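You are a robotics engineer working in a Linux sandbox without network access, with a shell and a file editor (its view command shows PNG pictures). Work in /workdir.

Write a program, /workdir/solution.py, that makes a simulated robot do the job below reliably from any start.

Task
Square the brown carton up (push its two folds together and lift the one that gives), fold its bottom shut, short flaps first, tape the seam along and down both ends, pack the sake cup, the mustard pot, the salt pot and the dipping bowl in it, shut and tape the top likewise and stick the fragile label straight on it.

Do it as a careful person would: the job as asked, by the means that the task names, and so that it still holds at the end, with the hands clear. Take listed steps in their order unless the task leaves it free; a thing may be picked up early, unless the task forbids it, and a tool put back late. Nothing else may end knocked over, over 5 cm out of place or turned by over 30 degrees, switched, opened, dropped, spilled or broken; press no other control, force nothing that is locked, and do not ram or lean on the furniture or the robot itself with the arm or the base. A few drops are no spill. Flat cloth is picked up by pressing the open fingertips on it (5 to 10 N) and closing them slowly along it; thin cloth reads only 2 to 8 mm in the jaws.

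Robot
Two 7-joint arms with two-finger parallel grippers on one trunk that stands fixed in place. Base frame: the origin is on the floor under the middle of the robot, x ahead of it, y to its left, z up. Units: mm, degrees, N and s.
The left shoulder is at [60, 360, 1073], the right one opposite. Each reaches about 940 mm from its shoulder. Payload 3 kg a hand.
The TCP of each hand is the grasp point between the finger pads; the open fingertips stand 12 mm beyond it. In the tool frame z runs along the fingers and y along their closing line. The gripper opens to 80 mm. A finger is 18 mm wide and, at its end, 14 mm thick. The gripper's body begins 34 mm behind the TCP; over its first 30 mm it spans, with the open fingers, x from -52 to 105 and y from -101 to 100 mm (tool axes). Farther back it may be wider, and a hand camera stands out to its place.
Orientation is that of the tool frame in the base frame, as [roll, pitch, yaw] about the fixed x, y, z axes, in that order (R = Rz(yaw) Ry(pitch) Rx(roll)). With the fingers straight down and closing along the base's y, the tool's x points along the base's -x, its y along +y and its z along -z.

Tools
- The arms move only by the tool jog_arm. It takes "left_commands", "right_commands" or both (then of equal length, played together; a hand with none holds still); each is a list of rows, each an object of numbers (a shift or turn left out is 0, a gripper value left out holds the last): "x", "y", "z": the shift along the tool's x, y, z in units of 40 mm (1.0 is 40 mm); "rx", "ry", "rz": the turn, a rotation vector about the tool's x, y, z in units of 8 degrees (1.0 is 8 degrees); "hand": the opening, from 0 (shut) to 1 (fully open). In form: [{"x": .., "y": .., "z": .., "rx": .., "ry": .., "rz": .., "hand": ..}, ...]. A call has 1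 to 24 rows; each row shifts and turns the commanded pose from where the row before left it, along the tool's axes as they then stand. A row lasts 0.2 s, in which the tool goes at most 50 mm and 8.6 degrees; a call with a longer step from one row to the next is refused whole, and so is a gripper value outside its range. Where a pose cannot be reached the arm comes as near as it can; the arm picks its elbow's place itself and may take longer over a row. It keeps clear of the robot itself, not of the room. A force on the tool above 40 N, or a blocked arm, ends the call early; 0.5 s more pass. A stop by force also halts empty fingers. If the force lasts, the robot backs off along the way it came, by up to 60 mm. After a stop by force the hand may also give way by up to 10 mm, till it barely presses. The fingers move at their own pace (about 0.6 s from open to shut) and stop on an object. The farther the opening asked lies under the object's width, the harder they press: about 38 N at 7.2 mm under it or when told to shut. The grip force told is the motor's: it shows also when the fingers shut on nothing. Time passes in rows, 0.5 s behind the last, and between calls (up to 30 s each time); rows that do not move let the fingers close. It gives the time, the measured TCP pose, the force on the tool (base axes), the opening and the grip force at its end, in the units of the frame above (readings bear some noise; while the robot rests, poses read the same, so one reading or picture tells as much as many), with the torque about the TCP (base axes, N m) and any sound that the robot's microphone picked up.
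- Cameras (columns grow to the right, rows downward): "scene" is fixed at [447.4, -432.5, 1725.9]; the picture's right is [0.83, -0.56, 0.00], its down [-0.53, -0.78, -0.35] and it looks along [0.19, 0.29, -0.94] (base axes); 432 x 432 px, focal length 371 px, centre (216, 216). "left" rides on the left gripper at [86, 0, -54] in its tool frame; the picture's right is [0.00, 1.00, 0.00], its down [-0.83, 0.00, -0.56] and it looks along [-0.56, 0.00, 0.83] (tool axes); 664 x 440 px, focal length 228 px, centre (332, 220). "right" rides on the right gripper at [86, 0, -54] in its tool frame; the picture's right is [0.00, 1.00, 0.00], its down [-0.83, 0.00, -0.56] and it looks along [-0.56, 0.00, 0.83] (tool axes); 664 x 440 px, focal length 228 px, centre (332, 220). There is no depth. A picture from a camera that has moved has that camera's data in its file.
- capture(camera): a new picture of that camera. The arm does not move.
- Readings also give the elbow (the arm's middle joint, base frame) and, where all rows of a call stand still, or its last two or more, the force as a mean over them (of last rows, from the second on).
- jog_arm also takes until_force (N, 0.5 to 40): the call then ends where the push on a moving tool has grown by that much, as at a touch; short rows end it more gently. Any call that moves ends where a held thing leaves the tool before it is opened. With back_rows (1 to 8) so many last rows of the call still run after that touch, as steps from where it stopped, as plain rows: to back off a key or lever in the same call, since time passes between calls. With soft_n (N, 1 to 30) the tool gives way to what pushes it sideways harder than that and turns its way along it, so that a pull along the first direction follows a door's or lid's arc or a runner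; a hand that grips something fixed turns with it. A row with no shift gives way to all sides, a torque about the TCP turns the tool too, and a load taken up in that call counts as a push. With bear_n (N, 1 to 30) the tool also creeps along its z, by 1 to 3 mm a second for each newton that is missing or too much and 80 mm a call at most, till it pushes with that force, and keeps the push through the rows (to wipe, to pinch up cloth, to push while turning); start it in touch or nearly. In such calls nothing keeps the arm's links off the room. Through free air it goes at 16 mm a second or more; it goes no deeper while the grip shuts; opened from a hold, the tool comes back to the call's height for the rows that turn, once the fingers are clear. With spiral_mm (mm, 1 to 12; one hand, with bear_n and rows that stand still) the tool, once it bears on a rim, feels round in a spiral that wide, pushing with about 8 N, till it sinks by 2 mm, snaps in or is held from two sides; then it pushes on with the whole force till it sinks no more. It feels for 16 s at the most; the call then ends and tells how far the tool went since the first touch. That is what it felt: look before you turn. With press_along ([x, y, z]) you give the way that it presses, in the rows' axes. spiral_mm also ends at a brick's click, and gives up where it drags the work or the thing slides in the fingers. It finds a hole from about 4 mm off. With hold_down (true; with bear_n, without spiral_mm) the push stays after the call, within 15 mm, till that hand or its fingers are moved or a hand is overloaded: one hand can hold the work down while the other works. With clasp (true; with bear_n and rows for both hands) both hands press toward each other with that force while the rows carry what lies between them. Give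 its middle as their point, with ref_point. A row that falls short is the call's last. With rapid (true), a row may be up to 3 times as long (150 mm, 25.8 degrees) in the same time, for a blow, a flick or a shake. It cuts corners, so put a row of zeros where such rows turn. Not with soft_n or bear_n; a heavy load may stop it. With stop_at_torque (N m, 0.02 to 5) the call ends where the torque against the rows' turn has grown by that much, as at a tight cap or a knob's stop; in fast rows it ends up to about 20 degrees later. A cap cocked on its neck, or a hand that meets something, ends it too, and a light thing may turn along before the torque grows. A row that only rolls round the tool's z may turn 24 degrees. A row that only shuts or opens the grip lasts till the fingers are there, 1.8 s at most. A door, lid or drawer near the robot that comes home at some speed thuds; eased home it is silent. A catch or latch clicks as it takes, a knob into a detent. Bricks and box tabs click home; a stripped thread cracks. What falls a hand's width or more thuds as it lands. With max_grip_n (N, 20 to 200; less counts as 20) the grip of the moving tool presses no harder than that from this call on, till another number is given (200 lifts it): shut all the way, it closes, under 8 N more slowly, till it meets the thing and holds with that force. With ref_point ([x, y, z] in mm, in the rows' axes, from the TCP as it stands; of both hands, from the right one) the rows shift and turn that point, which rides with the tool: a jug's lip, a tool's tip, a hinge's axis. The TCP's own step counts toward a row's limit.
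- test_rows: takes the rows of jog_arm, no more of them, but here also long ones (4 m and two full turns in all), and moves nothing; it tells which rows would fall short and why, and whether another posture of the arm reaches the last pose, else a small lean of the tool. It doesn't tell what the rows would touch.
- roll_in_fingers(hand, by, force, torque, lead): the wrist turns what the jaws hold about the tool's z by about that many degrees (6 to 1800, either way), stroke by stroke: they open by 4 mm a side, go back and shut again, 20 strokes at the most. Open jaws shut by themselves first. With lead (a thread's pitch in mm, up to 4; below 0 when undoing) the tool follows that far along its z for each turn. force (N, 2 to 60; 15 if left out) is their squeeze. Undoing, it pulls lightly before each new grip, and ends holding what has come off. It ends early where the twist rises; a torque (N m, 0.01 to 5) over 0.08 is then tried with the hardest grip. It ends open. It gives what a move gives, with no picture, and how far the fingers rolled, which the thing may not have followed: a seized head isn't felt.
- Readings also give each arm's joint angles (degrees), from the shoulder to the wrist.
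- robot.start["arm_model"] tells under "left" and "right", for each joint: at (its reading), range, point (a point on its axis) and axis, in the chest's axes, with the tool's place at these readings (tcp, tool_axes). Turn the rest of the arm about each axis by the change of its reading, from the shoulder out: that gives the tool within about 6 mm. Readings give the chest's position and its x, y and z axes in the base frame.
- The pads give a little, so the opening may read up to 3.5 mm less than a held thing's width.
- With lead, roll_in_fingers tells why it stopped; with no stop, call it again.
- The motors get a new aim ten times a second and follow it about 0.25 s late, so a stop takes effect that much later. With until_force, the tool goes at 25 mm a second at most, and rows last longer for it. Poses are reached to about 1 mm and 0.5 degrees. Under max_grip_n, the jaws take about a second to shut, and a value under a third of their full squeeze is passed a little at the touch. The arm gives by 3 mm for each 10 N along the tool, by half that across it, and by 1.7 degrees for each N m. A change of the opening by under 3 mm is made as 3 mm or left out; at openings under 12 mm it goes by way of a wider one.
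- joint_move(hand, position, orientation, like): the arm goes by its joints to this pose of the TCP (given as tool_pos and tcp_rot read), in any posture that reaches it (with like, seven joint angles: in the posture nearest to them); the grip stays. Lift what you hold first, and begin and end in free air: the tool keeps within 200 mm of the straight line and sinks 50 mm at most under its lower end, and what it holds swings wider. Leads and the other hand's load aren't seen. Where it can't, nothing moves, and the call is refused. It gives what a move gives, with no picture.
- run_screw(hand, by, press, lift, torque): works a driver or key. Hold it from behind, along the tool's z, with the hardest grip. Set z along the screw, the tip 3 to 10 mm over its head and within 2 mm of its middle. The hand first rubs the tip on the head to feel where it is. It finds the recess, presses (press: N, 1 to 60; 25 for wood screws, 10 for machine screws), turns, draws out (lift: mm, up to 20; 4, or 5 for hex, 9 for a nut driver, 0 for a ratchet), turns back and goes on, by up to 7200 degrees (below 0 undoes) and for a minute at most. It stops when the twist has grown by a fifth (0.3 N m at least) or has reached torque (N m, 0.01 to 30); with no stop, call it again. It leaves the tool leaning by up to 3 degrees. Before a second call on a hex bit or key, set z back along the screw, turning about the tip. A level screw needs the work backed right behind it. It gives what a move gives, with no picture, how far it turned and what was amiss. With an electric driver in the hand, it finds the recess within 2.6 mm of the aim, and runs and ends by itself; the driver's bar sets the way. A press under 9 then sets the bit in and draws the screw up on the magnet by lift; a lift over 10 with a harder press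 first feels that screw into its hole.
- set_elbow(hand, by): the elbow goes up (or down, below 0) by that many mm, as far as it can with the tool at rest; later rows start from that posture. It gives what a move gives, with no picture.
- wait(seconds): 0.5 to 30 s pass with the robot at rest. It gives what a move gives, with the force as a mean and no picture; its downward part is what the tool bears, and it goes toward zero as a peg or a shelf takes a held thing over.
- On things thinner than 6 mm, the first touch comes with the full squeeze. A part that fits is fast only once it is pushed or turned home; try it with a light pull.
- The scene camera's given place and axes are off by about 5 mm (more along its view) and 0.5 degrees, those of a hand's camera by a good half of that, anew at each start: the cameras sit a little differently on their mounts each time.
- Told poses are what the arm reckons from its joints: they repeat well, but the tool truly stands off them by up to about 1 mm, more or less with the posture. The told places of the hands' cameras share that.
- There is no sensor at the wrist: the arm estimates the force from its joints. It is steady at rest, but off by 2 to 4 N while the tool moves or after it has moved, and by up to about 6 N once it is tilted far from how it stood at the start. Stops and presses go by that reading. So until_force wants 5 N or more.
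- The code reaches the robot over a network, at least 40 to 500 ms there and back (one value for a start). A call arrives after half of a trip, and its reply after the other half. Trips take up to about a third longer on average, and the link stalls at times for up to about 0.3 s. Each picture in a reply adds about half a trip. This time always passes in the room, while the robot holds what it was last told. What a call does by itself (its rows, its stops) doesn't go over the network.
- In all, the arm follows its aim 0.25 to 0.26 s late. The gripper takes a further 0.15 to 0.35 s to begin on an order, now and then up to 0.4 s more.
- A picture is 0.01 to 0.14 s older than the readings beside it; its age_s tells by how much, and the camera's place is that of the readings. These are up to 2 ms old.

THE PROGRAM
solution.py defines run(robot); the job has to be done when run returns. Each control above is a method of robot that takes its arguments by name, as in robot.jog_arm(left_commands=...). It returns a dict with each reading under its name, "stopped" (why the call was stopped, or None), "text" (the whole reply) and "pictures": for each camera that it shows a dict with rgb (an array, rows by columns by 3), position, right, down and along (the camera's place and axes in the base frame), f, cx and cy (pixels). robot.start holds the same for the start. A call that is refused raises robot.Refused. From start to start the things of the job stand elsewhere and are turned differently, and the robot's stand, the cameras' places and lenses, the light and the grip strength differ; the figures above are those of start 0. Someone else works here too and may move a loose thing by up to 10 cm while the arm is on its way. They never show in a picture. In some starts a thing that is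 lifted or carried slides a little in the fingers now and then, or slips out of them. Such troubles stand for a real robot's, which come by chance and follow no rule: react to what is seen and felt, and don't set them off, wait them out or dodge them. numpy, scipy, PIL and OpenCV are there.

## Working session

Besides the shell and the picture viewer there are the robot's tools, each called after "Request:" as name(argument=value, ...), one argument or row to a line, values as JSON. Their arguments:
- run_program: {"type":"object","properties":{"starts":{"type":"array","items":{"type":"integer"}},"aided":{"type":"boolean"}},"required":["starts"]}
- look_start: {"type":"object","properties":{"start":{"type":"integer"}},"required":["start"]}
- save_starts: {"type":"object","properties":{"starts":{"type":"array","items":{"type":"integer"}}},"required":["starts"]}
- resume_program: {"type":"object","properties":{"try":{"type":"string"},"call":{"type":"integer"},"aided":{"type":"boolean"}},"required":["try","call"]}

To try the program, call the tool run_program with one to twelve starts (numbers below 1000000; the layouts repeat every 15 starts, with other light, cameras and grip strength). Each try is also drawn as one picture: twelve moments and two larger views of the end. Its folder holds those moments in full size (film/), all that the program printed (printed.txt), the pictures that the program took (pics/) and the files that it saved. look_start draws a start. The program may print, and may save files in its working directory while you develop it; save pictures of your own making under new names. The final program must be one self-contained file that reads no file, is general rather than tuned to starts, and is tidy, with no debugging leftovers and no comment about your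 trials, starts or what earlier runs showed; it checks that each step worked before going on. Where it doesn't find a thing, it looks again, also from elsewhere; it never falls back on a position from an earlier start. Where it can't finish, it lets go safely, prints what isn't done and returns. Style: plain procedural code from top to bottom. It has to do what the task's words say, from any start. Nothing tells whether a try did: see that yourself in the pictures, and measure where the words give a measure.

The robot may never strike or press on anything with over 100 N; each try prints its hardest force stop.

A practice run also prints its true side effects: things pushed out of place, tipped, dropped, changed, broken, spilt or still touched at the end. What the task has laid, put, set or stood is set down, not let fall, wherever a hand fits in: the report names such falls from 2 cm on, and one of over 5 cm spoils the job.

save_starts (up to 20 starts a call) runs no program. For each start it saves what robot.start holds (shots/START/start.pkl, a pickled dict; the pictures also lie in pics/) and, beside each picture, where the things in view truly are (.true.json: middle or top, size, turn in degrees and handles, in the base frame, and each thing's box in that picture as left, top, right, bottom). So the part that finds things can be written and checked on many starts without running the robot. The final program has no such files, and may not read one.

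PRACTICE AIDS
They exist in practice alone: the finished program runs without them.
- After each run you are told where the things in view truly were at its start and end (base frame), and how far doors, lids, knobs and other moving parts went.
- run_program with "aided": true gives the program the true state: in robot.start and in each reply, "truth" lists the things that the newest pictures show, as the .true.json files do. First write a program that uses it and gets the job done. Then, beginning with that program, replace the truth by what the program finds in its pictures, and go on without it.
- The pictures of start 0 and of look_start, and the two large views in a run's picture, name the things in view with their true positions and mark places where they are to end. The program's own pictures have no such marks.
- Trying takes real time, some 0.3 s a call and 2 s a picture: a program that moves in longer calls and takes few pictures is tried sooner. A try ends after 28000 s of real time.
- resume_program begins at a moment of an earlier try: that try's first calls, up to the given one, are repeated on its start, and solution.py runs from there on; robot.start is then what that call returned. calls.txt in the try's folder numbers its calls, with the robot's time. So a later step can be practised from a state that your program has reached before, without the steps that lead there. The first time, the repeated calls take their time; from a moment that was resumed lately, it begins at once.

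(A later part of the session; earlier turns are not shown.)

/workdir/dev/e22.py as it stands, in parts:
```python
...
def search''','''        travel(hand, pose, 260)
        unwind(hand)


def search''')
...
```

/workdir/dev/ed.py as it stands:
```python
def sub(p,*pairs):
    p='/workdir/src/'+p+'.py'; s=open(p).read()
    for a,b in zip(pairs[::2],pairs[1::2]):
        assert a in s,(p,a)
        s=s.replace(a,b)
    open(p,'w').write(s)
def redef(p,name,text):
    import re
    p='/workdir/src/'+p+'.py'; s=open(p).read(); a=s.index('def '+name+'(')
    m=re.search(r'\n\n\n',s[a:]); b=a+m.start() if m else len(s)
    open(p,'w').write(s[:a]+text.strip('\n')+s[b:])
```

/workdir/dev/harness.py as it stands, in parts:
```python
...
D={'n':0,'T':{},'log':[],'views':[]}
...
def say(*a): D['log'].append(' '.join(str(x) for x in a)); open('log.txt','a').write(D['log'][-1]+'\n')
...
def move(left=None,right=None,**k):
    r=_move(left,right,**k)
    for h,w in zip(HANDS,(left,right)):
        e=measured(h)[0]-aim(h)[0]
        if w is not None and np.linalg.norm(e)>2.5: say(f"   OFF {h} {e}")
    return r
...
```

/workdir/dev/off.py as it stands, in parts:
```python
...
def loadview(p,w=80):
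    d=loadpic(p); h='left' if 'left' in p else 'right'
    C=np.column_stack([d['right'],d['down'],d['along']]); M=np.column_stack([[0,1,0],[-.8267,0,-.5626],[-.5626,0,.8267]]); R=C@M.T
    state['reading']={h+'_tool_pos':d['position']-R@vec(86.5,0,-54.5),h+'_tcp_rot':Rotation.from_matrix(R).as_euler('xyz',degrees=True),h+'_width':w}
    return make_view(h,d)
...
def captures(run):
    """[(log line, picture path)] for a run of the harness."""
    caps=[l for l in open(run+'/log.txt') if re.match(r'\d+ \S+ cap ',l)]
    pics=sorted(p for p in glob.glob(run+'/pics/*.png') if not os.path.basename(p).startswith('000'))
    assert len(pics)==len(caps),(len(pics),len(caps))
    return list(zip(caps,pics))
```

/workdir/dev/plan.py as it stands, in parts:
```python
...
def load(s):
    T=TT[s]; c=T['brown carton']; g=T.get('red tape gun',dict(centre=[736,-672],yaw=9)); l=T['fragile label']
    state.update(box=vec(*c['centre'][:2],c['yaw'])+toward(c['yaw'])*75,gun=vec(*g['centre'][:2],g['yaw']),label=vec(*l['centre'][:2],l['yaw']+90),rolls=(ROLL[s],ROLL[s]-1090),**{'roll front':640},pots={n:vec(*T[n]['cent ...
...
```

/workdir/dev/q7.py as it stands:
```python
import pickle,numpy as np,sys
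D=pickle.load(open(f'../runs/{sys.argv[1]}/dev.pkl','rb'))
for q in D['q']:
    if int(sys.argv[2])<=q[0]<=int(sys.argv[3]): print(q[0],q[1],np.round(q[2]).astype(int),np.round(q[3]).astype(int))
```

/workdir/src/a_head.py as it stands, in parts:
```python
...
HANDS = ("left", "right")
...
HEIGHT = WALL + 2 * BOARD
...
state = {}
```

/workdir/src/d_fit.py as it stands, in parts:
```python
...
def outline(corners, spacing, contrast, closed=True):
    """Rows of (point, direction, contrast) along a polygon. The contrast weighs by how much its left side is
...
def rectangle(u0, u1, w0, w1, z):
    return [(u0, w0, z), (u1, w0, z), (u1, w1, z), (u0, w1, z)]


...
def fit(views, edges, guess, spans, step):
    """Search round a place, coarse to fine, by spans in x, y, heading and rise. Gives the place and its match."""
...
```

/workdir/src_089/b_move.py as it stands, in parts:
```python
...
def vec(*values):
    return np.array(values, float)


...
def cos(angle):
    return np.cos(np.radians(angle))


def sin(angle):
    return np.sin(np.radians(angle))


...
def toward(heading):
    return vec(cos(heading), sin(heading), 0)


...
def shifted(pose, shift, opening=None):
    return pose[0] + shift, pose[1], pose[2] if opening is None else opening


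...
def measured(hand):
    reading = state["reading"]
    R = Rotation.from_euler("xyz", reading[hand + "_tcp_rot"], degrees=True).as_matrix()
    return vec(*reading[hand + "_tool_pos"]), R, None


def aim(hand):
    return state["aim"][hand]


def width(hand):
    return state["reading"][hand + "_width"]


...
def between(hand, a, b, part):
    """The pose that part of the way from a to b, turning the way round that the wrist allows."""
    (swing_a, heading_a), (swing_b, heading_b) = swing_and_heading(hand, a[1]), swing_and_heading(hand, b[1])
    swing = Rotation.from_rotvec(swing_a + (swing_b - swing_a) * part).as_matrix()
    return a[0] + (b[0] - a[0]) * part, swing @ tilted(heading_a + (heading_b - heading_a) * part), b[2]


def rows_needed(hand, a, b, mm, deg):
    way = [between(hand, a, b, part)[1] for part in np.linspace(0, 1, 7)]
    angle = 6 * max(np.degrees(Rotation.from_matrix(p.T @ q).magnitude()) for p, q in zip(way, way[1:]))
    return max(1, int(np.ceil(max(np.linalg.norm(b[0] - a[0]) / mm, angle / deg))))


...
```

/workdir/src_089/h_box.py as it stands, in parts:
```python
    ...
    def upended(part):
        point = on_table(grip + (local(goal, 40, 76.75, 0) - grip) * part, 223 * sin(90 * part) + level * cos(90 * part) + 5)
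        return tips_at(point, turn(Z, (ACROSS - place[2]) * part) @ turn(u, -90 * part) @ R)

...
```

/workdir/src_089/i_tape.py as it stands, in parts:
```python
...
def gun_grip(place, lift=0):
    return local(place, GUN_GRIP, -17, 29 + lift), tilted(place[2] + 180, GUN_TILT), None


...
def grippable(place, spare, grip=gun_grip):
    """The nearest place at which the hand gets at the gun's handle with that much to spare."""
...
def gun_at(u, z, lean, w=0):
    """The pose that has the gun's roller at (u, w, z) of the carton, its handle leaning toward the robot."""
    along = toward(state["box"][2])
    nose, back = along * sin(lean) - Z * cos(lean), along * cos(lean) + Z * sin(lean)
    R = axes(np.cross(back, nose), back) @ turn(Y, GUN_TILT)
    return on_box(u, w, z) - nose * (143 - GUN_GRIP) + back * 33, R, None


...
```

```bash
cd /workdir/dev; cat > x_g2.py <<'EOF'

def carry():
    state['aim']={h:measured(h) for h in HANDS}; state['box']=vec(677,-180,-20); top=HEIGHT
    rest=grippable(state['gun home'],8)
    halfway = between("right", gun_grip(rest, 250), gun_at(60, top + 40, 5, -170), 0.5)
    way=[aim('right'),gun_at(-40, top + 40, 5, -170), halfway, gun_grip(rest, 150)]
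    P=[between('right',a,b,(k+1)/n) for a,b in zip(way,way[1:]) for n in [rows_needed('right',a,b,25,6)] for k in range(n)]
    say(len(P))
    for k in range(0,len(P),3):
        move(right=P[k:k+3],mm=26,deg=6.5)
        t=D['T']['red tape gun']; p,R,_=measured('right'); say('  row',k+3,p,R.T@(t['centre']-p),state['reading']['right_grasp_force'],width('right'))
STEPS=[carry]
EOF
./build from=090_start113:tape_top:carry add=x_g2.py
```

```text
resume 090_start113 call 390
built 1815
```

Request:
resume_program(
  try="090_start113",
  call=432,
  aided=true,
)

```text
start 113: the program ran to its end; ended at 1155 s after 10 calls; force stops 0; side effects: pk carton back top is still touched; picture: runs/091_start113/film.png
truly, at the start (base frame, mm): brown carton middle [757.0, -215.0, 742.0], turned -77.0 degrees; sake cup middle [710.0, -36.0, 760.0], turned -23.0 degrees; brown carton inside top [714.0, -225.0, 818.0], turned -77.0 degrees; mustard pot middle [730.0, 153.0, 761.0], turned 20.0 degrees; salt pot middle [636.0, 178.0, 759.0], turned -172.0 degrees; dipping bowl middle [596.0, 74.0, 757.0], turned -175.0 degrees; fragile label middle [909.0, 89.0, 815.0], turned -81.0 degrees; brown carton left bottom flap middle [668.0, -204.0, 748.0], turned to 0.0 degrees (shut 90.0, open 0.0); brown carton front bottom flap middle [670.0, -235.0, 742.0], turned to 0.0 degrees (shut 90.0, open 0.0); brown carton back bottom flap middle [703.0, -381.0, 751.0], turned to 0.0 degrees (shut 90.0, open 0.0); brown carton left wall middle [751.0, -186.0, 748.0], turned to 2.0 degrees (shut 90.0, open 0.0); brown carton right bottom flap middle [713.0, -409.0, 744.0], turned to -0.0 degrees (shut 90.0, open 0.0); label feeder middle [935.0, 93.0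, 777.0], turned -81.0 degrees; brown carton back wall middle [790.0, -362.0, 751.0], turned to 178.0 degrees (shut 90.0, open 0.0)
truly, at the end (base frame, mm): brown carton middle [652.0, -252.0, 792.0], turned 160.0 degrees; fragile label middle [909.0, 89.0, 815.0], turned -81.0 degrees; brown carton back top flap middle [686.0, -142.0, 843.0], turned to 90.3 degrees (shut 90.0, open 0.0); brown carton back wall middle [700.0, -106.0, 792.0], turned to 92.5 degrees (shut 90.0, open 0.0); brown carton left top flap middle [740.0, -204.0, 839.0], turned to 90.0 degrees (shut 90.0, open 0.0); brown carton right top flap middle [612.0, -153.0, 839.0], turned to 90.0 degrees (shut 90.0, open 0.0); brown carton front top flap middle [665.0, -216.0, 843.0], turned to 90.2 degrees (shut 90.0, open 0.0); brown carton back bottom flap middle [686.0, -142.0, 742.0], turned to 90.0 degrees (shut 90.0, open 0.0); brown carton left wall middle [776.0, -216.0, 792.0], turned to 87.5 degrees (shut 90.0, open 0.0); brown carton right wall middle [576.0, -142.0, 792.0], turned to 87.5 degrees (shut 90.0, open 0.0); label feeder middle [935.0, 93.0, 777.0], turned -81.0 degrees; red tape gun middle [904.0, -400.0, 767.0], turned -76.0 degrees; carton leaflet middle [1091.0, -281.0, 873.0], turned -85.0 degrees
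truly, parts that move: brown carton left bottom flap turns from 90 (shut) to 0 (open) degrees: 0 at the start, 0 to 146 on the way, 89.7 at the end; brown carton front bottom flap turns from 90 (shut) to 0 (open) degrees: 0 at the start, -0.4 to 90.3 on the way, 90 at the end; brown carton back bottom flap turns from 90 (shut) to 0 (open) degrees: 0 at the start, -0.3 to 90.3 on the way, 90 at the end; brown carton left wall turns from 90 (shut) to 0 (open) degrees: 2 at the start, 2 to 134.7 on the way, 87.5 at the end; brown carton right bottom flap turns from 90 (shut) to 0 (open) degrees: -0 at the start, -0 to 146.6 on the way, 89.7 at the end; brown carton back wall turns from 90 (shut) to 0 (open) degrees: 178 at the start, 45.3 to 178 on the way, 92.5 at the end; brown carton back top flap turns from 90 (shut) to 0 (open) degrees: 0 at the start, -89.2 to 90.3 on the way, 90.3 at the end; brown carton front top flap turns from 90 (shut) to 0 (open) degrees: 0 at the start, -88.6 to 90.3 on the way, 90.2 at the end
FAILED in carry 397 Slip('right')
```

```bash
cd /workdir/dev; grep "row\|^[0-9]*$" ../runs/091_start113/log.txt | sed 's/ C\[[^ ]*//; s/ [a-z][a-z]=-\?[0-9]*//g' | cut -c1-200; grep -o "gun\[[^ ]*" ../runs/091_start113/log.txt | tr '\n' ' '
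```

```text
38
  row 3 [ 525.4 -178.9 1068.2] [-35.1  16.5  11.7] 29.1 22.0
  row 6 [ 557.1 -245.5 1067.9] [-35.1  17.3  11.6] 29.2 22.0
  row 9 [ 588.  -310.3 1067.8] [-35.2  17.   11.2] 28.7 22.0
  row 12 [ 616.8 -355.6 1064.2] [-35.3  17.5  10.8] 29.7 22.0
  row 15 [ 644.5 -391.3 1058.9] [-35.3  17.1  11.3] 29.2 22.0
  row 18 [ 672.2 -425.7 1053.6] [-35.3  17.1  11.6] 28.7 22.0
397 carry:8 R[0,0,-1]w0 heard: thud stopped in row 3 (right hand): the held thing left the tool; the commanded pose is now the measured one
gun[550,-187,1037]/-20t90 gun[580,-253,1035]/-21t90 gun[608,-317,1033]/-19t90 gun[641,-366,1033]/-36t85 gun[675,-404,1035]/-37t77 gun[708,-438,1038]/-34t68 gun[902,-400,767]/-76t176 
```

```bash
cd /workdir/dev; sed -n '/^== stand_up/,$p' ../runs/090_start120/log.txt | grep -v "look_from\|unwind" | sed 's/the force on the tool.*line/F/; s/; the commanded pose is now the measured one//; s/ \(leaf\|croc\|labe\|feed\|must\|bowl\|cup\|salt\|gun\)\[[^ ]*//g' | cut -c1-200 | sed -n 8,75p; cat ../src/h_box.py
```

```text
   OFF right [ 4.5  3.1 19.8]
82 stand_up:21 R[9,6,32]w19  C[664,-230,855]/-77/73 bb=23 lb=-2 lw=101
   OFF right [ 5.5  3.  21.4]
83 stand_up:23 R[-1,0,0]w40  C[583,-226,866]/-80/90 bb=6 lw=91
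84 stand_up:24 R[0,-1,-1]w40  C[584,-225,866]/-79/90 bb=6 lw=90
== close_bottom 84
   find_box [] -> (([ 658.2, -208.8,  -80.5]), (0.6281205822100578)) true [ 659.5 -210.   -79. ]
88 stand_aside:3 L[-1,-1,1]w80  C[584,-225,866]/-79/90 bb=6 lw=90
89 turn_box:16 R[-1,0,0]w80  C[584,-225,866]/-79/90 bb=6 lw=90
90 turn_box:17 R[-1,0,1]w80  C[584,-225,866]/-79/90 bb=6 lw=90
91 turn_box:18 R[0,0,0]w3  C[583,-225,866]/-80/90 bb=6 lw=90
92 turn_box:20 R[-1,-1,0]w3  C[595,-183,867]/-90/90 bb=6 lw=86
93 turn_box:23 R[-1,0,-1]w80  C[594,-184,866]/-90/90 bb=6 lw=86
94 turn_box:24 R[0,1,-1]w80  C[594,-184,866]/-90/90 bb=6 lw=86
   find_box [] -> (([ 669.8, -190.2,  -89.9]), (0.6150208020754386)) true [ 671.  -188.5  -90. ]
98 fold_short_flaps:13 L[-2,0,1]w80 R[0,1,0]w80  C[594,-184,866]/-90/90 bb=6 lw=86
99 fold_short_flaps:14 L[-1,5,-1]w80 R[1,-3,-1]w79 stopped in row 9 (right hand): the force on the tool changed by as much as was asked; the commanded pose now lies on the row's lin C[595,-189,867]/-9
100 fold_short_flaps:15 L[-2,1,0]w80 R[1,0,-2]w80  C[594,-190,866]/-90/90 bb=6 lw=89
   OFF left [-1.9 -1.5  1.9]
   find_box [] -> (([ 669.9, -190.8,  -89.7]), (0.6146723405038391)) true [ 671. -191.  -90.]
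104 stand_aside:3 L[-1,-1,0]w80  C[594,-190,866]/-90/90 bb=6 lw=89
105 turn_box:16 R[0,0,0]w80  C[594,-190,866]/-90/90 bb=6 lw=89
106 turn_box:17 R[-1,0,1]w80  C[594,-190,866]/-90/90 bb=6 lw=89
107 turn_box:18 R[-1,0,1]w3  C[594,-190,866]/-90/90 bb=6 lw=89
108 turn_box:20 R[-3,0,0]w3  C[646,-251,867]/-20/90 bb=6 lw=81
109 turn_box:23 R[-2,0,0]w80  C[646,-251,866]/-20/90 bb=6 lw=81
110 turn_box:24 R[-1,0,-1]w80  C[646,-251,866]/-20/90 bb=6 lw=81
   find_box [] -> (([ 679. , -180.8,  -20.9]), (0.5870272790364827)) true [ 683.  -183.5  -20. ]
114 splay_flaps:8 L[-1,1,0]w64 R[-1,0,-1]w64 left hand out of reach, approached as far as the arm can: row 7 (row 7: the arm is stretched; short by 4.0 mm and 1.0 degrees) C[646,-251,866]/-20/90 bb=6 
115 splay_flaps:8 L[-2,-1,1]w64 R[-1,0,0]w64  C[646,-251,866]/-20/90 bb=6 lw=81
116 splay_flaps:9 L[-2,-3,34]w63 R[2,4,4]w64  C[661,-230,866]/-20/92 bb=4 bt=19 fb=-46 ft=-2 lw=84
   OFF left [-1.7 -0.8 23.3]
   OFF right [0.1 2.1 1.7]
117 splay_flaps:10 L[-1,1,0]w64 R[-1,1,0]w64  C[654,-249,866]/-21/90 bb=7 bt=6 fb=-21 lw=84
   OFF left [-2.7  1.  -0.6]
   find_box [] -> (([ 687.8, -184. ,  -22. ]), (0.5377266971673317)) true [ 688. -180.  -21.]
121 stand_aside:3 L[0,0,1]w80  C[654,-249,866]/-21/90 bb=7 fb=-21 lw=84
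122 turn_box:16 R[-1,0,0]w80  C[654,-249,866]/-21/90 bb=7 fb=-21 lw=84
123 turn_box:17 R[-1,1,1]w80  C[654,-249,866]/-21/90 bb=7 fb=-21 lw=84
124 turn_box:18 R[-2,0,2]w3  C[652,-253,867]/-22/90 bb=7 fb=-4 lw=84
125 turn_box:20 R[0,-1,1]w3  C[595,-173,868]/-90/91 bb=7 fb=-4 lw=87
126 turn_box:23 R[-1,-1,0]w80  C[594,-173,866]/-90/90 bb=7 fb=-12 lw=86
127 turn_box:24 R[-1,0,0]w80  C[594,-173,866]/-90/90 bb=7 fb=-12 lw=86
   find_box [] -> (([ 669.8, -177.6,  -89.6]), (0.5899555280255482)) true [ 671.  -177.5  -90. ]
131 fold_short_flaps:13 L[-2,0,0]w80 R[0,0,0]w80  C[594,-173,866]/-90/90 bb=7 fb=-12 lw=86
132 fold_short_flaps:14 L[-3,4,-1]w80 R[1,-3,-2]w80 stopped in row 10 (left hand): the force on the tool changed by as much as was asked; the commanded pose now lies on the row's lin C[595,-177,867]/-
133 fold_short_flaps:15 L[-1,2,-1]w80 R[-1,0,-2]w80  C[593,-177,866]/-90/90 bb=7 fb=-12 lw=89
run:1797 close_bottom:1659 require:128
134 run:14 cap left C[593,-177,866]/-90/90 bb=7 fb=-12 lw=89
135 run:14 cap right C[593,-177,866]/-90/90 bb=7 fb=-12 lw=89
136 run:14 cap scene C[593,-177,866]/-90/90 bb=7 fb=-12 lw=89
# ---------------------------------------------------------------- squaring the carton up

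def within_reach(flat):
    """Where the flat carton has to lie for the left hand to reach its left fold."""
    way = (shoulder("left") - local(flat, -195, 0, 0)) * (1, 1, 0)
    return flat + unit(way) * max(np.linalg.norm(way) - 755, 0)


def lying_spot():
    return vec(660, np.clip(state["gun"][1] + 225, -240, -165), -25)


def carton_way():
    """The parts of the table that the carton and the fingers pass over till it stands."""
    flat, near, lying = state["box"], within_reach(state["box"]), lying_spot()
    parts = np.linspace(0, 1, 6)
    return ([solid(flat + (near - flat) * part, 181, 127, rounded=8) for part in parts]
            + [solid(near + (lying - near) * part, 80, 127, rounded=12) for part in parts]
            + [solid(near, 222, 100, rounded=6), solid(lying, 112, 127, rounded=12), solid((*WORK_SPOT, 0), rounded=150)])


def locate_flat():
    for shift in (-70, -130):
        view = look_from("right", on_table(state["box"], 330) + X * shift, tilted(180, 20))
        flat = find_flat([view], state["box"], (110, 110, 20), 0)
        if flat is not None:
            moved = np.linalg.norm(flat[:3] - state["box"])
            state["box"] = flat[:3]
            return moved
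    raise RuntimeError("the flat carton can't be seen")


def make_room():
    """Clear the pots out of the carton's way and draw it within reach of both hands."""
    for _ in range(5):
        clear_pots(carton_way())
        stand_aside("left")
        if locate_flat() > 10:
            continue
        flat, near = state["box"], within_reach(state["box"])
        if np.linalg.norm(near - flat) < 12:
            return
        drag(local(flat, 0, 0, 10), near - flat)
        state["box"] = near
    raise RuntimeError("the flat carton could not be brought within reach")


def at_folds(place, front, side, squeeze=1, left_tilt=0, right_tilt=0):
    """Both hands' poses against the two folds, while the lower walls rise at these angles from their shared edge."""
    u, edge = toward(place[2]), local(place, 0, 0, BOARD)
    inward = u * cos((side - front) / 2) + Z * sin((side - front) / 2)
    corner = BOARD * sin((front + side) / 2)
    left = edge + (Z * sin(front) - u * cos(front)) * 2 * HALF_LENGTH + inward * (0.75 * squeeze - corner)
    right = edge + (Z * sin(side) + u * cos(side)) * 2 * HALF_WIDTH - inward * (0.25 * squeeze - corner)
    left_axes, right_axes = tilted(place[2] + 180, -left_tilt), tilted(place[2], -right_tilt)
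    return (left - left_axes @ vec(-9, 0, 9), left_axes, 50), (right - right_axes @ vec(-9, 0, 4), right_axes, 50)


def move_both(pairs, **options):
    return move(*map(list, zip(*pairs)), **options)


def feel_table(hand):
    """Touch the table under the upright fingers and tell its height."""
    require(move_one(hand, shifted(aim(hand), -Z * 14), mm=1, until_force=6), "the fingers don't feel the table")
    height = measured(hand)[0][2] - 12
    move_one(hand, shifted(aim(hand), Z * 3))
    return height


def square_up():
    """Push the folds together, lift the left one, overbend the creases so that they stay, and lay the tube down."""
    flat, lying = state["box"], lying_spot()
    edge, middle, end = (vec(*local(place, u, 0, 0)[:2], place[2]) for place, u in ((flat, 30), (lying, 30), (lying, 105)))
    for hand, pose in zip(HANDS[::-1], at_folds(edge + toward(edge[2]) * 5, 0, 2, -26)[::-1]):
        travel(hand, shifted(pose, Z * 30), 200)
    move(*[shifted(aim(hand), -Z * 24) for hand in HANDS], mm=8)
    heights = [feel_table(hand) for hand in HANDS]
    require(max(abs(height - state["table"]) for height in heights) < 5, "a hand came down on the carton")
    state["table"] = np.mean(heights)
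    move(*at_folds(edge, 0, 2, -20), mm=10)
    move(*at_folds(edge, 0, 2, 26), mm=4)
    rising = [(5, 2, 26), (12, 2, 24), (18, 4, 16), (22, 12, 6), (27, 22, 3), (35, 35, 2, 15, 5), (45, 45, 1, 25, 10)]
    move_both([at_folds(edge, *shape) for shape in rising], mm=9, deg=4)
    move_both([at_folds(edge + (middle - edge) * k / 6, 45, 45, 1, 25, 10) for k in range(1, 7)], mm=9, deg=4)
    move_both([at_folds(middle, *shape) for shape in ((52, 52, 1, 28, 15), (58, 58, 1, 30, 18), (67, 67, 1, 30, 20))], mm=9, deg=4)
    call("wait", seconds=30)
    lowering = [(0, 56, 56, 28, 15), (0.1, 46, 56, 28, 10), (0.3, 35, 66, 30, 5), (0.5, 25, 75, 30, 0), (0.75, 14, 85, 30, 0), (1, 6, 91, 30, 0)]
    for part, front, side, *tilts in lowering:
        move(*at_folds(middle + (end - middle) * part, front, side, 1, *tilts), mm=9, deg=4)
    u = toward(lying[2])
    move(shifted(aim("left"), -u * 20), shifted(aim("right"), u * 25), mm=2)
    move([shifted(aim("left"), -u * 40 + Z * 10), shifted(aim("left"), -u * 50 + Z * 230)], shifted(aim("right"), u * 20 + Z * 80), mm=20)
    state["box"] = lying


def stand_up():
    """Take the lying tube by its upper near flap and stand it on its top flaps, bottom up."""
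    def upended(part):
        point = on_table(grip + (local(goal, 40, 76.75, 0) - grip) * part, 223 * sin(90 * part) + level * cos(90 * part) + 5)
        return tips_at(point, turn(Z, (ACROSS - place[2]) * part) @ turn(u, -90 * part) @ R)

    goal, roof = vec(*WORK_SPOT, ACROSS), outline(rectangle(-106, 106, -127, 127, 157), 12, (4, 4, 2))
    for attempt in range(4):
        views = look_from_stations(state["box"] + (40 - 20 * attempt, 0, 0))
        place, score = fit(views, roof, state["box"], (110, 110, 16, 10) if attempt else (70, 50, 8, 10), 5)
        if score < 0.4:
            continue
        u, w = toward(place[2]), toward(place[2] + 90)
        level, R = 155.25 + place[3], axes(w, Z)
        grip = local(place, 40, -97.5, level)
        stand_aside("left")
        move(right=[(grip - w * 60 + Z * 120, tilted(place[2] - 90, -10), 60), tips_at(grip - w * 50, R)])
        move(right=tips_at(grip, R), mm=15)
        if 2 < shut("right", 30) < 6:
            with suppress(Slip):
                move(right=[upended(part) for part in np.linspace(0, 1, 13)], mm=15, deg=5)
                move(right=shifted(upended(1), -Z * 7), mm=2, until_force=6)
        done = np.degrees(np.arcsin(np.clip(-aim("right")[1][2, 2], 0, 1))) / 90
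        let_go("right", 40)
        move(right=shifted(aim("right"), -60 * aim("right")[1][:, 2]), mm=15)
        if done > 0.65:
            state["box"] = place[:3] + (goal - place[:3]) * done
            return
    raise RuntimeError("the squared carton could not be stood up")


# ---------------------------------------------------------------- flaps

def turn_box(shape, side, goal):
    """Slide the carton to a place by the flap on one side (given as a heading from the seam)."""
    base, short, long = shape
    depth, hinge, splay = (HALF_WIDTH, WALL + BOARD, -long / 2) if side else (HALF_LENGTH, WALL, -short / 2)

    def pinch(place, out=47, opening=None):
        n = toward(place[2] + side)
        flap = n * sin(splay) + Z * cos(splay)
        point = on_table(place, base + hinge) + n * (depth + BOARD / 2) + flap * out
        return tips_at(point, axes(-flap, n if side else -n), opening)

    for _ in range(4):
        start = locate_box(*shape)
        if (abs(start - goal) < (15, 15, 7)).all():
            return
        stand_aside("left")
        move(right=pinch(start, 110, 80))
        move(right=pinch(start), mm=12)
        if 2 < shut("right", 30) < 6:
            with suppress(Slip):
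                move(right=[shifted(pinch(start + (goal - start) * part), Z) for part in np.linspace(0, 1, 8)], mm=15, deg=5)
            done = min(np.linspace(0, 1, 21), key=lambda part: np.linalg.norm(pinch(start + (goal - start) * part)[0] - aim("right")[0]))
            state["box"] = start + (goal - start) * done
        let_go("right", 80)
        move(right=pinch(state["box"], 110), mm=15)
    raise RuntimeError("the carton could not be turned")


def fold_short_flaps(base, start, end):
    """Plough both short flaps in with one finger each, and hold them far past level, since they spring back.
    False if they jam."""
    def plough(angle, away=0, up=0):
        radius, stand_off = np.interp(angle, (0, 50), (50, 36)), BOARD + 14 * max(cos(angle + 25), 0)
        poses = []
        for side in (-1, 1):
            R = turn(toward(state["box"][2] + 90), 25 * side) @ tilted(state["box"][2] - 90)
            pad = on_box(side * (HALF_LENGTH - radius * sin(angle) + stand_off * cos(angle) + away), 0,
                         base + WALL + radius * cos(angle) + stand_off * sin(angle) + up)
            poses.append(tips_at(pad - R[:, 1] * side * 40, R, 80))
        return poses

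    move_both([plough(start, 25, 80), plough(start, 25)])
    if move_both([plough(angle) for angle in np.linspace(start, 36, 5)], mm=5, until_force=14):
        move_both([plough(start, 25), plough(start, 25, 80)], mm=12)
        return False
    move_both([plough(angle) for angle in np.linspace(48, end, 10)], mm=6)
    call("wait", seconds=25)
    move_both([plough(130), plough(110), plough(85), plough(60), plough(40, 0, 100)], mm=12)
    return True


def long_plough(base, side, angle, away=0, up=0):
    radius, stand_off = np.interp(angle, (0, 90), (56, 50)), BOARD + 9 * abs(sin(angle - 52))
    point = on_box(0, side * (HALF_WIDTH - radius * sin(angle) + stand_off * cos(angle) + away),
                   base + WALL + BOARD + radius * cos(angle) + stand_off * sin(angle) + up)
    return tips_at(point, tilted(state["box"][2] + 90 * side, -38), 70)


def fold_long_flaps(base, start, hands):
    """Plough the long flaps on these hands' sides shut, and hold them there."""
    sides = {hand: 1 if hand == "left" else -1 for hand in hands}
    move(**{hand: [long_plough(base, side, start, 50, 80), long_plough(base, side, start, 35)] for hand, side in sides.items()})
    move(**{hand: [long_plough(base, side, angle) for angle in np.linspace(start, 96, 10)] for hand, side in sides.items()}, mm=6, deg=4)


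def fold_long_flaps_over_pots():
    """Over the pots the short flaps can't be overbent. They would jam the first long flap unless they are held down."""
    press = tips_at(on_box(0, 55, WALL - 5), tilted(state["box"][2] + 90), 72)
    move([shifted(press, Z * 110), shifted(press, Z * 40)], long_plough(0, -1, -45, 50, 80))
    move(left=press, mm=6)
    fold_long_flaps(0, -45, ["right"])
    move(left=shifted(press, Z * 90), mm=15)
    fold_long_flaps(0, -60, ["left"])


def hold_seam(base):
    """The left hand takes over both long flaps, astride the seam at its near end."""
    def astride(angle):
        point = on_box(-60, 62 - 62 * sin(angle) + BOARD * cos(angle), base + WALL + BOARD + 62 * cos(angle) + BOARD * sin(angle))
        return tips_at(point, tilted(state["box"][2] + 130, -38), 20, edge=9)

    call("wait", seconds=15)
    move(left=[long_plough(base, 1, 70), long_plough(base, 1, 40), astride(35)], mm=10, deg=4)
    move(left=[astride(angle) for angle in (55, 70, 80, 90, 95)], mm=6, deg=4)
    move(right=[long_plough(base, -1, 96, 40, 30), long_plough(base, -1, 96, 160, 90)], mm=20)


def splay_flaps(heading, depth, hinge, angle):
    """Bend two opposite top flaps outward; heading points to the left hand's one."""
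    def push(bend, up=0):
        radius, stand_off = np.interp(bend, (0, 90), (54, 50)), 9 * abs(cos(bend - 15))
        middle = on_table(state["box"], hinge + radius * cos(bend) + stand_off * sin(bend) + up)
        return [tips_at(middle + toward(way) * (depth + radius * sin(bend) - stand_off * cos(bend)), tilted(way, -15), 64)
                for way in (heading, heading + 180)]

    move_both([push(40, 110), push(-8, 45)])
    move_both([push(bend) for bend in np.linspace(-8, angle, 7)], mm=7)
    move_both([push(angle * 0.7), push(angle * 0.4), push(12), push(12, 60), push(40, 110)], mm=12)


def turn_over():
    """Clasp the carton by its long walls and roll it end over end in two quarter turns, setting it down between."""
    def clasp(u, z, roll, dip, gap):
        poses, rolled = [], turn(toward(state["box"][2] + 90), roll)
        for side in (1, -1):
            R = tilted(state["box"][2] + 90 * side, dip - 90)
            poses.append(tips_at(on_box(u, side * (HALF_WIDTH + BOARD + gap + 9 * abs(sin(dip))), z), rolled @ R, 60))
        return poses

    move_both([clasp(-45, 250, 0, 50, 50), clasp(-45, 150, 0, 12, 20)])
    move(*clasp(-45, 150, 0, 12, -4), mm=5)
    move(*clasp(-45, 160, 0, 10, -4), mm=5)
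    state["box"] = vec(WORK_SPOT[0], np.clip(state["rolls"][0] - 480, -240, WORK_SPOT[1]), -6)   # the left wrist clears the roll
    move_both([clasp(-45, 200, 0, 0, -4), clasp(-30, 235, 20, 0, -4), clasp(0, 235, 70, 0, -4),
               clasp(15, 200, 90, 0, -4), clasp(15, 165, 90, 0, -4)], mm=10, deg=5)
    move(*clasp(15, 152, 90, 0, -4), mm=3)
    move_both([clasp(15, 152, 90, 0, 15), clasp(-45, 152, 90, 0, 15)], mm=10)
    move(*clasp(-45, 152, 90, 0, -4), mm=5)
    move_both([clasp(-45, 180, 90, 0, -4), clasp(-30, 195, 110, 0, -4), clasp(0, 195, 150, 0, -4),
               clasp(20, 165, 180, 0, -4), clasp(20, 125, 180, -13, -4), clasp(20, 102, 180, -14, -4)], mm=10, deg=5)
    move(*clasp(20, 88, 180, -14, -4), mm=3)
    move_both([clasp(20, 90, 180, -14, 12), clasp(10, 150, 180, -25, 45), clasp(-10, 280, 180, -25, 80)], mm=15)
    state["box"] = state["box"] - toward(state["box"][2]) * 25
```

```bash
cd /workdir/dev; sed -n '/^== stand_up/,/^== close_b/p' ../runs/090_start120/log.txt | grep -v "look_from\|unwind" | sed 's/the force on the tool.*line/F/; s/; the commanded pose is now the measured one//; s/ \(leaf\|croc\|labe\|feed\|must\|bowl\|cup\|salt\|gun\)\[[^ ]*//g' | cut -c1-200; sed -n '/^== square_up/,/^== stand/p' ../runs/090_start120/log.txt | tail -3 | cut -c1-200; cat ../src/y_run.py; for r in ../runs/0{85,88,90}_*; do echo -n "${r#*start}:"; grep "stand_up:2[01]" $r/log.txt | grep -o "R\[[-0-9,]*\]\| bb=[-0-9]*" | tr '\n' ' '; done
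```

```text
== stand_up 71
75 stand_aside:3 L[-2,0,1]w80  C[690,-254,742]/-25/0 lw=91
77 stand_up:16 R[1,1,-2]w60  C[690,-254,742]/-25/0 lw=91
78 stand_up:17 R[1,0,-1]w60  C[690,-254,742]/-25/0 lw=91
79 stand_up:18 R[1,1,-2]w3  C[690,-254,742]/-25/0 lw=91
80 stand_up:20 R[3,1,19]w10  C[652,-234,850]/-76/66 bb=6 lw=96
81 stand_up:20 R[6,4,28]w17  C[661,-231,855]/-77/71 bb=17 lw=101
   OFF right [ 4.5  3.1 19.8]
82 stand_up:21 R[9,6,32]w19  C[664,-230,855]/-77/73 bb=23 lb=-2 lw=101
   OFF right [ 5.5  3.  21.4]
83 stand_up:23 R[-1,0,0]w40  C[583,-226,866]/-80/90 bb=6 lw=91
84 stand_up:24 R[0,-1,-1]w40  C[584,-225,866]/-79/90 bb=6 lw=90
== close_bottom 84
70 square_up:21 L[-1,-2,1]w50 R[-2,2,1]w50  C[690,-254,742]/-25/0 lw=95
71 square_up:22 L[-2,0,-1]w50 R[0,0,-1]w50  C[690,-254,742]/-25/0 lw=91
== stand_up 71
# ---------------------------------------------------------------- the job

def close_bottom():
    turn_box((SKIRT, 0, 0), -90, vec(*WORK_SPOT, ACROSS))
    if not fold_short_flaps(SKIRT, 0, 155):   # a long flap that leans in stands in their way
        turn_box((SKIRT, 0, 0), -90, vec(*WORK_SPOT, ALONG))
        splay_flaps(state["box"][2] + 90, HALF_WIDTH, SKIRT + WALL + BOARD, 27)
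        turn_box((SKIRT, 0, -6), -90, vec(*WORK_SPOT, ACROSS))
        require(fold_short_flaps(SKIRT, 0, 155), "the bottom's short flaps jam")
    turn_box((SKIRT, 90, 0), -90, vec(*WORK_SPOT, ALONG))
    fold_long_flaps(SKIRT, 0, HANDS)
    hold_seam(SKIRT)


def tape_bottom():
    tape_seam(SKIRT)


def open_top():
    turn_over()
    locate_box(0, 0, 0)
    splay_flaps(state["box"][2] + 90, HALF_WIDTH, WALL + BOARD, 88)
    turn_box((0, 0, -42), 0, pack_spot())
    splay_flaps(state["box"][2] + 180, HALF_LENGTH, WALL, 60)
    locate_box(0, -27, -42)


def close_top():
    require(fold_short_flaps(0, -30, 135), "the top's short flaps jam")
    turn_box((0, 80, -40), -90, vec(*WORK_SPOT, ALONG))
    fold_long_flaps_over_pots()
    hold_seam(0)


def tape_top():
    tape_seam(0)


def let_go_safely(hand):
    """Set down what the hand still carries where it took it, open the fingers and draw them back."""
    with suppress(RuntimeError, state["robot"].Refused):
        if hand in state["taken at"] and width(hand) > 15 and state["reading"][hand + "_grasp_force"] > 8:
            travel(hand, shifted(state["taken at"][hand], Z * 25), 400)
            move_one(hand, shifted(state["taken at"][hand], -Z * 3), mm=2, until_force=7)
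    with suppress(RuntimeError, state["robot"].Refused):
        let_go(hand, width(hand) + 12)
        move_one(hand, lifted(aim(hand), 150), mm=10)


STEPS = [survey, make_room, square_up, stand_up, close_bottom, tape_bottom, open_top, pack_pots, close_top, tape_top,
         stick_label, return_gun]


def run(robot):
    state.clear()
    state.update({"robot": robot, "reading": robot.start, "heard": "", "mount": {}, "taken at": {}, "shifted": []})
    state["aim"] = {hand: measured(hand) for hand in HANDS}
    for index, step in enumerate(STEPS):
        try:
            step()
        except (RuntimeError, robot.Refused) as problem:
            for hand in HANDS[::-1]:
                let_go_safely(hand)
            print(f"Stopped by {problem!r}. Not done:", ", ".join(left.__name__.replace("_", " ") for left in STEPS[index:]))
            return
    print("The carton is packed, taped and labelled.")
45:R[-1,-2,-2] R[-2,-2,-1] R[0,-1,-1] 46:R[-1,0,0] R[1,-1,0] R[0,0,0] 47:R[0,-1,0] R[1,0,1] R[2,0,1] 48:R[0,1,1] R[1,0,0] R[0,1,2] 49:R[-2,-1,1] R[-1,2,1] R[-1,2,0] 50:R[1,-2,0] R[0,0,0] R[0,0,6] 52:R[-1,0,-1] R[0,-1,-1] R[0,0,3] 53:R[-2,0,0]  bb=-2 R[-2,-1,1] R[-2,1,6] 55:R[-1,0,-1] R[0,1,2] R[0,1,-1] 56:R[0,-1,-1] R[-2,0,0] R[-1,1,1] 58:R[2,-1,2] R[1,-1,2] R[1,-1,4] 59:R[1,1,0] R[0,-1,2] R[0,-1,2] 60:R[2,-2,0] R[1,-2,0] R[1,-1,1] 62:R[1,-2,-3] R[-1,-3,0] R[0,-2,0] 64:R[-1,-1,1] R[0,0,1] R[1,1,1] 65:R[0,-1,1] R[-2,-2,1] R[0,-1,1] 66:R[0,-1,-1] R[0,-3,-2] R[-2,-2,-1] 67:R[-1,1,2] R[0,0,0] R[0,1,2] 69:R[1,0,-1]  bb=-2 R[0,-1,-1] R[0,0,1] 71:R[2,0,0] R[1,0,1] R[2,0,1] 72:R[0,0,2] R[0,0,2] R[0,0,2] 73:R[-1,0,-1] R[-1,-1,1] R[-2,-1,1] 74:R[1,-2,2] R[0,-3,2] R[1,-1,2] 82:R[1,-1,2] R[0,0,2] R[0,1,3] 110:R[-1,1,-3] R[-1,2,-2] R[0,0,-2] 111:R[-1,1,0] R[0,1,-1] R[0,1,0] 112:R[-1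,-1,0] R[2,-1,1] R[2,0,2] 113:R[0,0,-1] R[0,-1,0] R[0,-2,-1] 114:R[0,-1,-1] R[1,-1,-1] R[0,0,0] 115:R[-1,0,-1] R[-1,0,-1] R[0,1,0] 116:R[1,1,-1] R[1,2,1] R[1,2,2] 117:R[-1,0,0] R[0,1,0] R[-1,0,0] 118:R[0,0,1] R[0,1,1] R[0,0,2] 119:R[0,2,1] R[0,3,0] R[-2,2,5] 120:R[3,1,19]  bb=6 R[6,4,28]  bb=17 R[9,6,32]  bb=23 121:R[-1,2,-1] R[0,3,3] R[0,2,2] 
```

```bash
cd /workdir/dev; cat > su.py <<'EOF'
from off import *
roof=outline(rectangle(-106, 106, -127, 127, 157), 12, (4, 4, 2))
for run in sorted(glob.glob('/workdir/runs/090_*')+glob.glob('/workdir/runs/088_*')):
    d=pickle.load(open(run+'/at_stand_up.pkl','rb')); state.update(d)
    C=[(l,p) for l,p in captures(run) if int(l.split()[0])>d['n']][:2]
    pl,sc=fit([loadview(p) for l,p in C],roof,state['box'],(70,50,8,10),5)
    m=re.search(r'C\[(.*?)\]/(-?\d+)/\S+(.*)',C[1][0]); t=vec(*map(float,m[1].split(',')))
    e=pl[:2]-t[:2]; print(run[-3:],f'{sc:.2f} du {e@toward(pl[2])[:2]:.1f} dw {e@toward(pl[2]+90)[:2]:.1f} dyaw {pl[2]-float(m[2]):.1f} rise {pl[3]:.1f}',re.findall(r'lw=\d+',m[3]),f"table {state['table']:.1f}")
EOF
python su.py; sed -n 75,84p ../runs/090_start120/calls.txt; python q7.py 090_start120 76 83;  python q7.py 088_start60 55 70 | grep stand_up
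```

```text
t60 0.48 du -3.9 dw 0.0 dyaw -1.1 rise 0.3 ['lw=91'] table 740.6
t62 0.55 du -5.4 dw -1.3 dyaw -1.3 rise -0.3 ['lw=92'] table 740.2
t64 0.55 du -7.3 dw -1.9 dyaw -1.5 rise 0.6 ['lw=92'] table 740.2
t65 0.53 du -3.3 dw -1.3 dyaw -1.9 rise 0.0 ['lw=91'] table 740.6
t66 0.54 du -5.9 dw 0.5 dyaw -0.5 rise 0.3 ['lw=92'] table 740.5
t67 0.54 du -4.8 dw -0.7 dyaw -0.5 rise -1.2 ['lw=92'] table 740.6
t69 0.49 du -0.8 dw -0.1 dyaw 0.0 rise -0.3 ['lw=92'] table 740.8
t71 0.53 du -6.3 dw -1.6 dyaw -1.6 rise -0.3 ['lw=92'] table 740.0
t72 0.54 du -0.5 dw -0.3 dyaw 0.1 rise 0.3 ['lw=92'] table 740.5
t73 0.56 du -6.9 dw -1.1 dyaw -0.1 rise 0.6 ['lw=92'] table 740.5
t74 0.51 du -5.3 dw -1.4 dyaw -1.2 rise 0.3 ['lw=92'] table 740.0
t82 0.59 du -3.9 dw -0.6 dyaw -1.1 rise 0.0 ['lw=92'] table 740.7
110 0.49 du 0.0 dw -1.1 dyaw -0.4 rise -1.6 ['lw=91'] table 740.5
111 0.55 du -7.3 dw -0.1 dyaw 0.0 rise -0.6 ['lw=92'] table 740.3
112 0.62 du -6.4 dw -0.7 dyaw -0.4 rise -0.3 ['lw=92'] table 740.3
113 0.52 du -7.0 dw -1.1 dyaw -0.3 rise 0.0 ['lw=92'] table 740.5
114 0.54 du -6.3 dw -0.0 dyaw 0.0 rise -0.9 ['lw=92'] table 740.4
115 0.56 du -6.6 dw -1.1 dyaw -1.3 rise -0.6 ['lw=92'] table 740.5
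116 0.55 du -6.6 dw -1.0 dyaw -0.3 rise -0.6 ['lw=92'] table 740.0
117 0.54 du 0.2 dw -0.6 dyaw 0.0 rise -1.2 ['lw=92'] table 740.0
118 0.52 du -8.2 dw -1.1 dyaw 0.0 rise -0.6 ['lw=92'] table 740.5
119 0.58 du -6.1 dw -0.6 dyaw 0.4 rise 0.6 ['lw=91'] table 740.7
120 0.52 du -4.0 dw -1.8 dyaw -1.9 rise 0.3 ['lw=91'] table 740.3
121 0.51 du -5.3 dw -1.5 dyaw -1.6 rise 0.0 ['lw=92'] table 740.4
75 194.3 s jog_arm
76 196.2 s joint_move
77 201.5 s jog_arm
78 202.8 s jog_arm
79 204.2 s jog_arm
80 209.6 s jog_arm
81 210.5 s jog_arm
82 211.9 s jog_arm
83 213.1 s jog_arm
84 214.4 s jog_arm
76 unwind [ -8 -22  -1 141  -1  60  -9] [-20  -2  13 120   9  58 -71]
77 stand_up [ -8 -22  -2 141  -1  60  -9] [-41  39  17 115  84  81 -62]
78 stand_up [ -8 -22  -1 141  -1  60  -9] [-38  40  20 114  88  77 -62]
79 stand_up [ -8 -22  -2 141  -1  60  -9] [-38  40  20 114  88  77 -62]
80 stand_up [ -8 -22  -1 141  -1  60  -9] [15 24 -4 97  1 49 94]
81 stand_up [ -8 -22  -2 141  -1  60  -9] [16 30 -5 87  2 59 99]
82 stand_up [ -8 -22  -2 141  -1  60  -9] [ 16  30  -5  88   2  58 100]
83 stand_up [ -8 -22  -2 141  -1  60  -9] [ 15  32  -5  87   3  60 100]
```

```bash
cd /workdir/dev; python - <<'EOF'
from ed import *
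sub('h_box',"223 * sin(90 * part) + level * cos(90 * part) + 5)","223 * sin(90 * part) + level * cos(90 * part) + 4 + 12 * part)",
"move(right=shifted(upended(1), -Z * 7), mm=2, until_force=6)","move(right=shifted(upended(1), -Z * 18), mm=2, until_force=6)")
EOF
./build from=090_start120:stand_up last=stand_up
```

```text
resume 090_start120 call 71
built 1803
```

Request:
resume_program(
  try="090_start120",
  call=71,
  aided=true,
)

```text
start 120: the program ran to its end; ended at 215 s after 13 calls; force stops 0; side effects: none; picture: runs/092_start120/film.png
truly, at the start (base frame, mm): brown carton middle [759.0, -274.0, 742.0], turned -83.0 degrees; sake cup middle [710.0, 59.0, 760.0], turned 129.0 degrees; brown carton inside top [715.0, -280.0, 818.0], turned -83.0 degrees; mustard pot middle [655.0, 155.0, 761.0], turned -132.0 degrees; salt pot middle [787.0, -99.0, 759.0], turned -110.0 degrees; dipping bowl middle [639.0, -90.0, 757.0], turned -165.0 degrees; fragile label middle [831.0, 96.0, 815.0], turned -88.0 degrees; brown carton left bottom flap middle [671.0, -255.0, 748.0], turned to 0.0 degrees (shut 90.0, open 0.0); brown carton front bottom flap middle [671.0, -285.0, 742.0], turned to 0.0 degrees (shut 90.0, open 0.0); label feeder middle [857.0, 97.0, 777.0], turned -88.0 degrees; brown carton back bottom flap middle [689.0, -434.0, 751.0], turned to 0.0 degrees (shut 90.0, open 0.0); brown carton left wall middle [755.0, -244.0, 748.0], turned to 2.0 degrees (shut 90.0, open 0.0); brown carton right bottom flap middle [697.0, -463.0, 744.0], turned to -0.0 degrees (shut 90.0, open 0.0); brown carton back wall middle [777.0, -423.0, 751.0], turned to 178.0 degrees (shut 90.0, open 0.0); brown carton right wall middle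 [781.0, -453.0, 744.0], turned to 2.0 degrees (shut 90.0, open 0.0); brown carton left top flap middle [839.0, -234.0, 748.0], turned to 0.0 degrees (shut 90.0, open 0.0)
truly, at the end (base frame, mm): brown carton middle [596.0, -172.0, 866.0], turned -90.0 degrees; sake cup middle [710.0, 59.0, 760.0], turned 129.0 degrees; brown carton inside top [672.0, -172.0, 911.0], turned -90.0 degrees; salt pot middle [773.0, -11.0, 759.0], turned -80.0 degrees; dipping bowl middle [642.0, 11.0, 757.0], turned -165.0 degrees; fragile label middle [831.0, 96.0, 815.0], turned -88.0 degrees; brown carton back bottom flap middle [749.0, -178.0, 955.0], turned to 0.1 degrees (shut 90.0, open 0.0); brown carton right bottom flap middle [671.0, -281.0, 951.0], turned to 0.0 degrees (shut 90.0, open 0.0); brown carton back wall middle [749.0, -178.0, 866.0], turned to 92.1 degrees (shut 90.0, open 0.0); brown carton front bottom flap middle [596.0, -172.0, 955.0], turned to 0.0 degrees (shut 90.0, open 0.0); brown carton left bottom flap middle [673.0, -68.0, 951.0], turned to -0.0 degrees (shut 90.0, open 0.0); brown carton right wall middle [672.0, -282.0, 866.0], turned to 87.9 degrees (shut 90.0, open 0.0); brown carton left wall middle [673.0, -68.0, 866.0], turned to 87.9 degrees (shut 90.0, open 0.0); brown carton back top flap middle [749.0, -178.0, 778.0], turned to 0.1 degrees (shut 90.0, open 0.0); brown carton right top flap middle [671.0, -281.0, 782.0], turned to -0.0 degrees (shut 90.0, open 0.0); brown carton front top flap middle [596.0, -172.0, 778.0], turned to 0.5 degrees (shut 90.0, open 0.0)
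truly, parts that move: brown carton left bottom flap turns from 90 (shut) to 0 (open) degrees: 0 at the start, 0 to 0 on the way, -0 at the end; brown carton front bottom flap turns from 90 (shut) to 0 (open) degrees: 0 at the start, 0 to 0 on the way, 0 at the end; brown carton back bottom flap turns from 90 (shut) to 0 (open) degrees: 0 at the start, -2.1 to 0.1 on the way, 0.1 at the end; brown carton left wall turns from 90 (shut) to 0 (open) degrees: 2 at the start, 2 to 134.1 on the way, 87.9 at the end; brown carton right bottom flap turns from 90 (shut) to 0 (open) degrees: -0 at the start, -0 to -0 on the way, 0 at the end; brown carton back wall turns from 90 (shut) to 0 (open) degrees: 178 at the start, 45.9 to 178 on the way, 92.1 at the end; brown carton right wall turns from 90 (shut) to 0 (open) degrees: 2 at the start, 2 to 134.1 on the way, 87.9 at the end; brown carton left top flap turns from 90 (shut) to 0 (open) degrees: 0 at the start, 0 to 0 on the way, 0 at the end
OK to stand_up 84
```

```bash
cd /workdir/dev; grep -v "look_from\|unwind" $(ls -d ../runs/092*)/log.txt | sed 's/the force on the tool.*line/F/; s/ \(leaf\|croc\|labe\|feed\|must\|bowl\|cup\|salt\|gun\)\[[^ ]*//g' | cut -c1-160
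```

```text
t0 1798832899.7229347
picked 71
== stand_up 71
75 stand_aside:3 L[-1,0,0]w80  C[690,-254,742]/-25/0 lw=91
77 stand_up:16 R[1,1,-2]w60  C[690,-254,742]/-25/0 lw=91
78 stand_up:17 R[0,-1,-2]w60  C[690,-254,742]/-25/0 lw=91
79 stand_up:18 R[0,-1,-2]w3  C[689,-254,742]/-25/0 lw=91
80 stand_up:20 R[-1,-1,-1]w3  C[607,-214,871]/-81/77 lw=89
81 stand_up:20 R[-1,-1,0]w3  C[598,-176,873]/-90/87 bb=-2 lw=89
82 stand_up:21 R[0,1,2]w3 stopped in row 8 (right hand): the force on the tool changed by as much as was asked; the commanded pose now lies on the row's lin C[5
83 stand_up:23 R[-1,0,1]w40  C[596,-172,866]/-90/90 lw=88
84 stand_up:24 R[-1,-1,-1]w40  C[596,-172,866]/-90/90 lw=88
```

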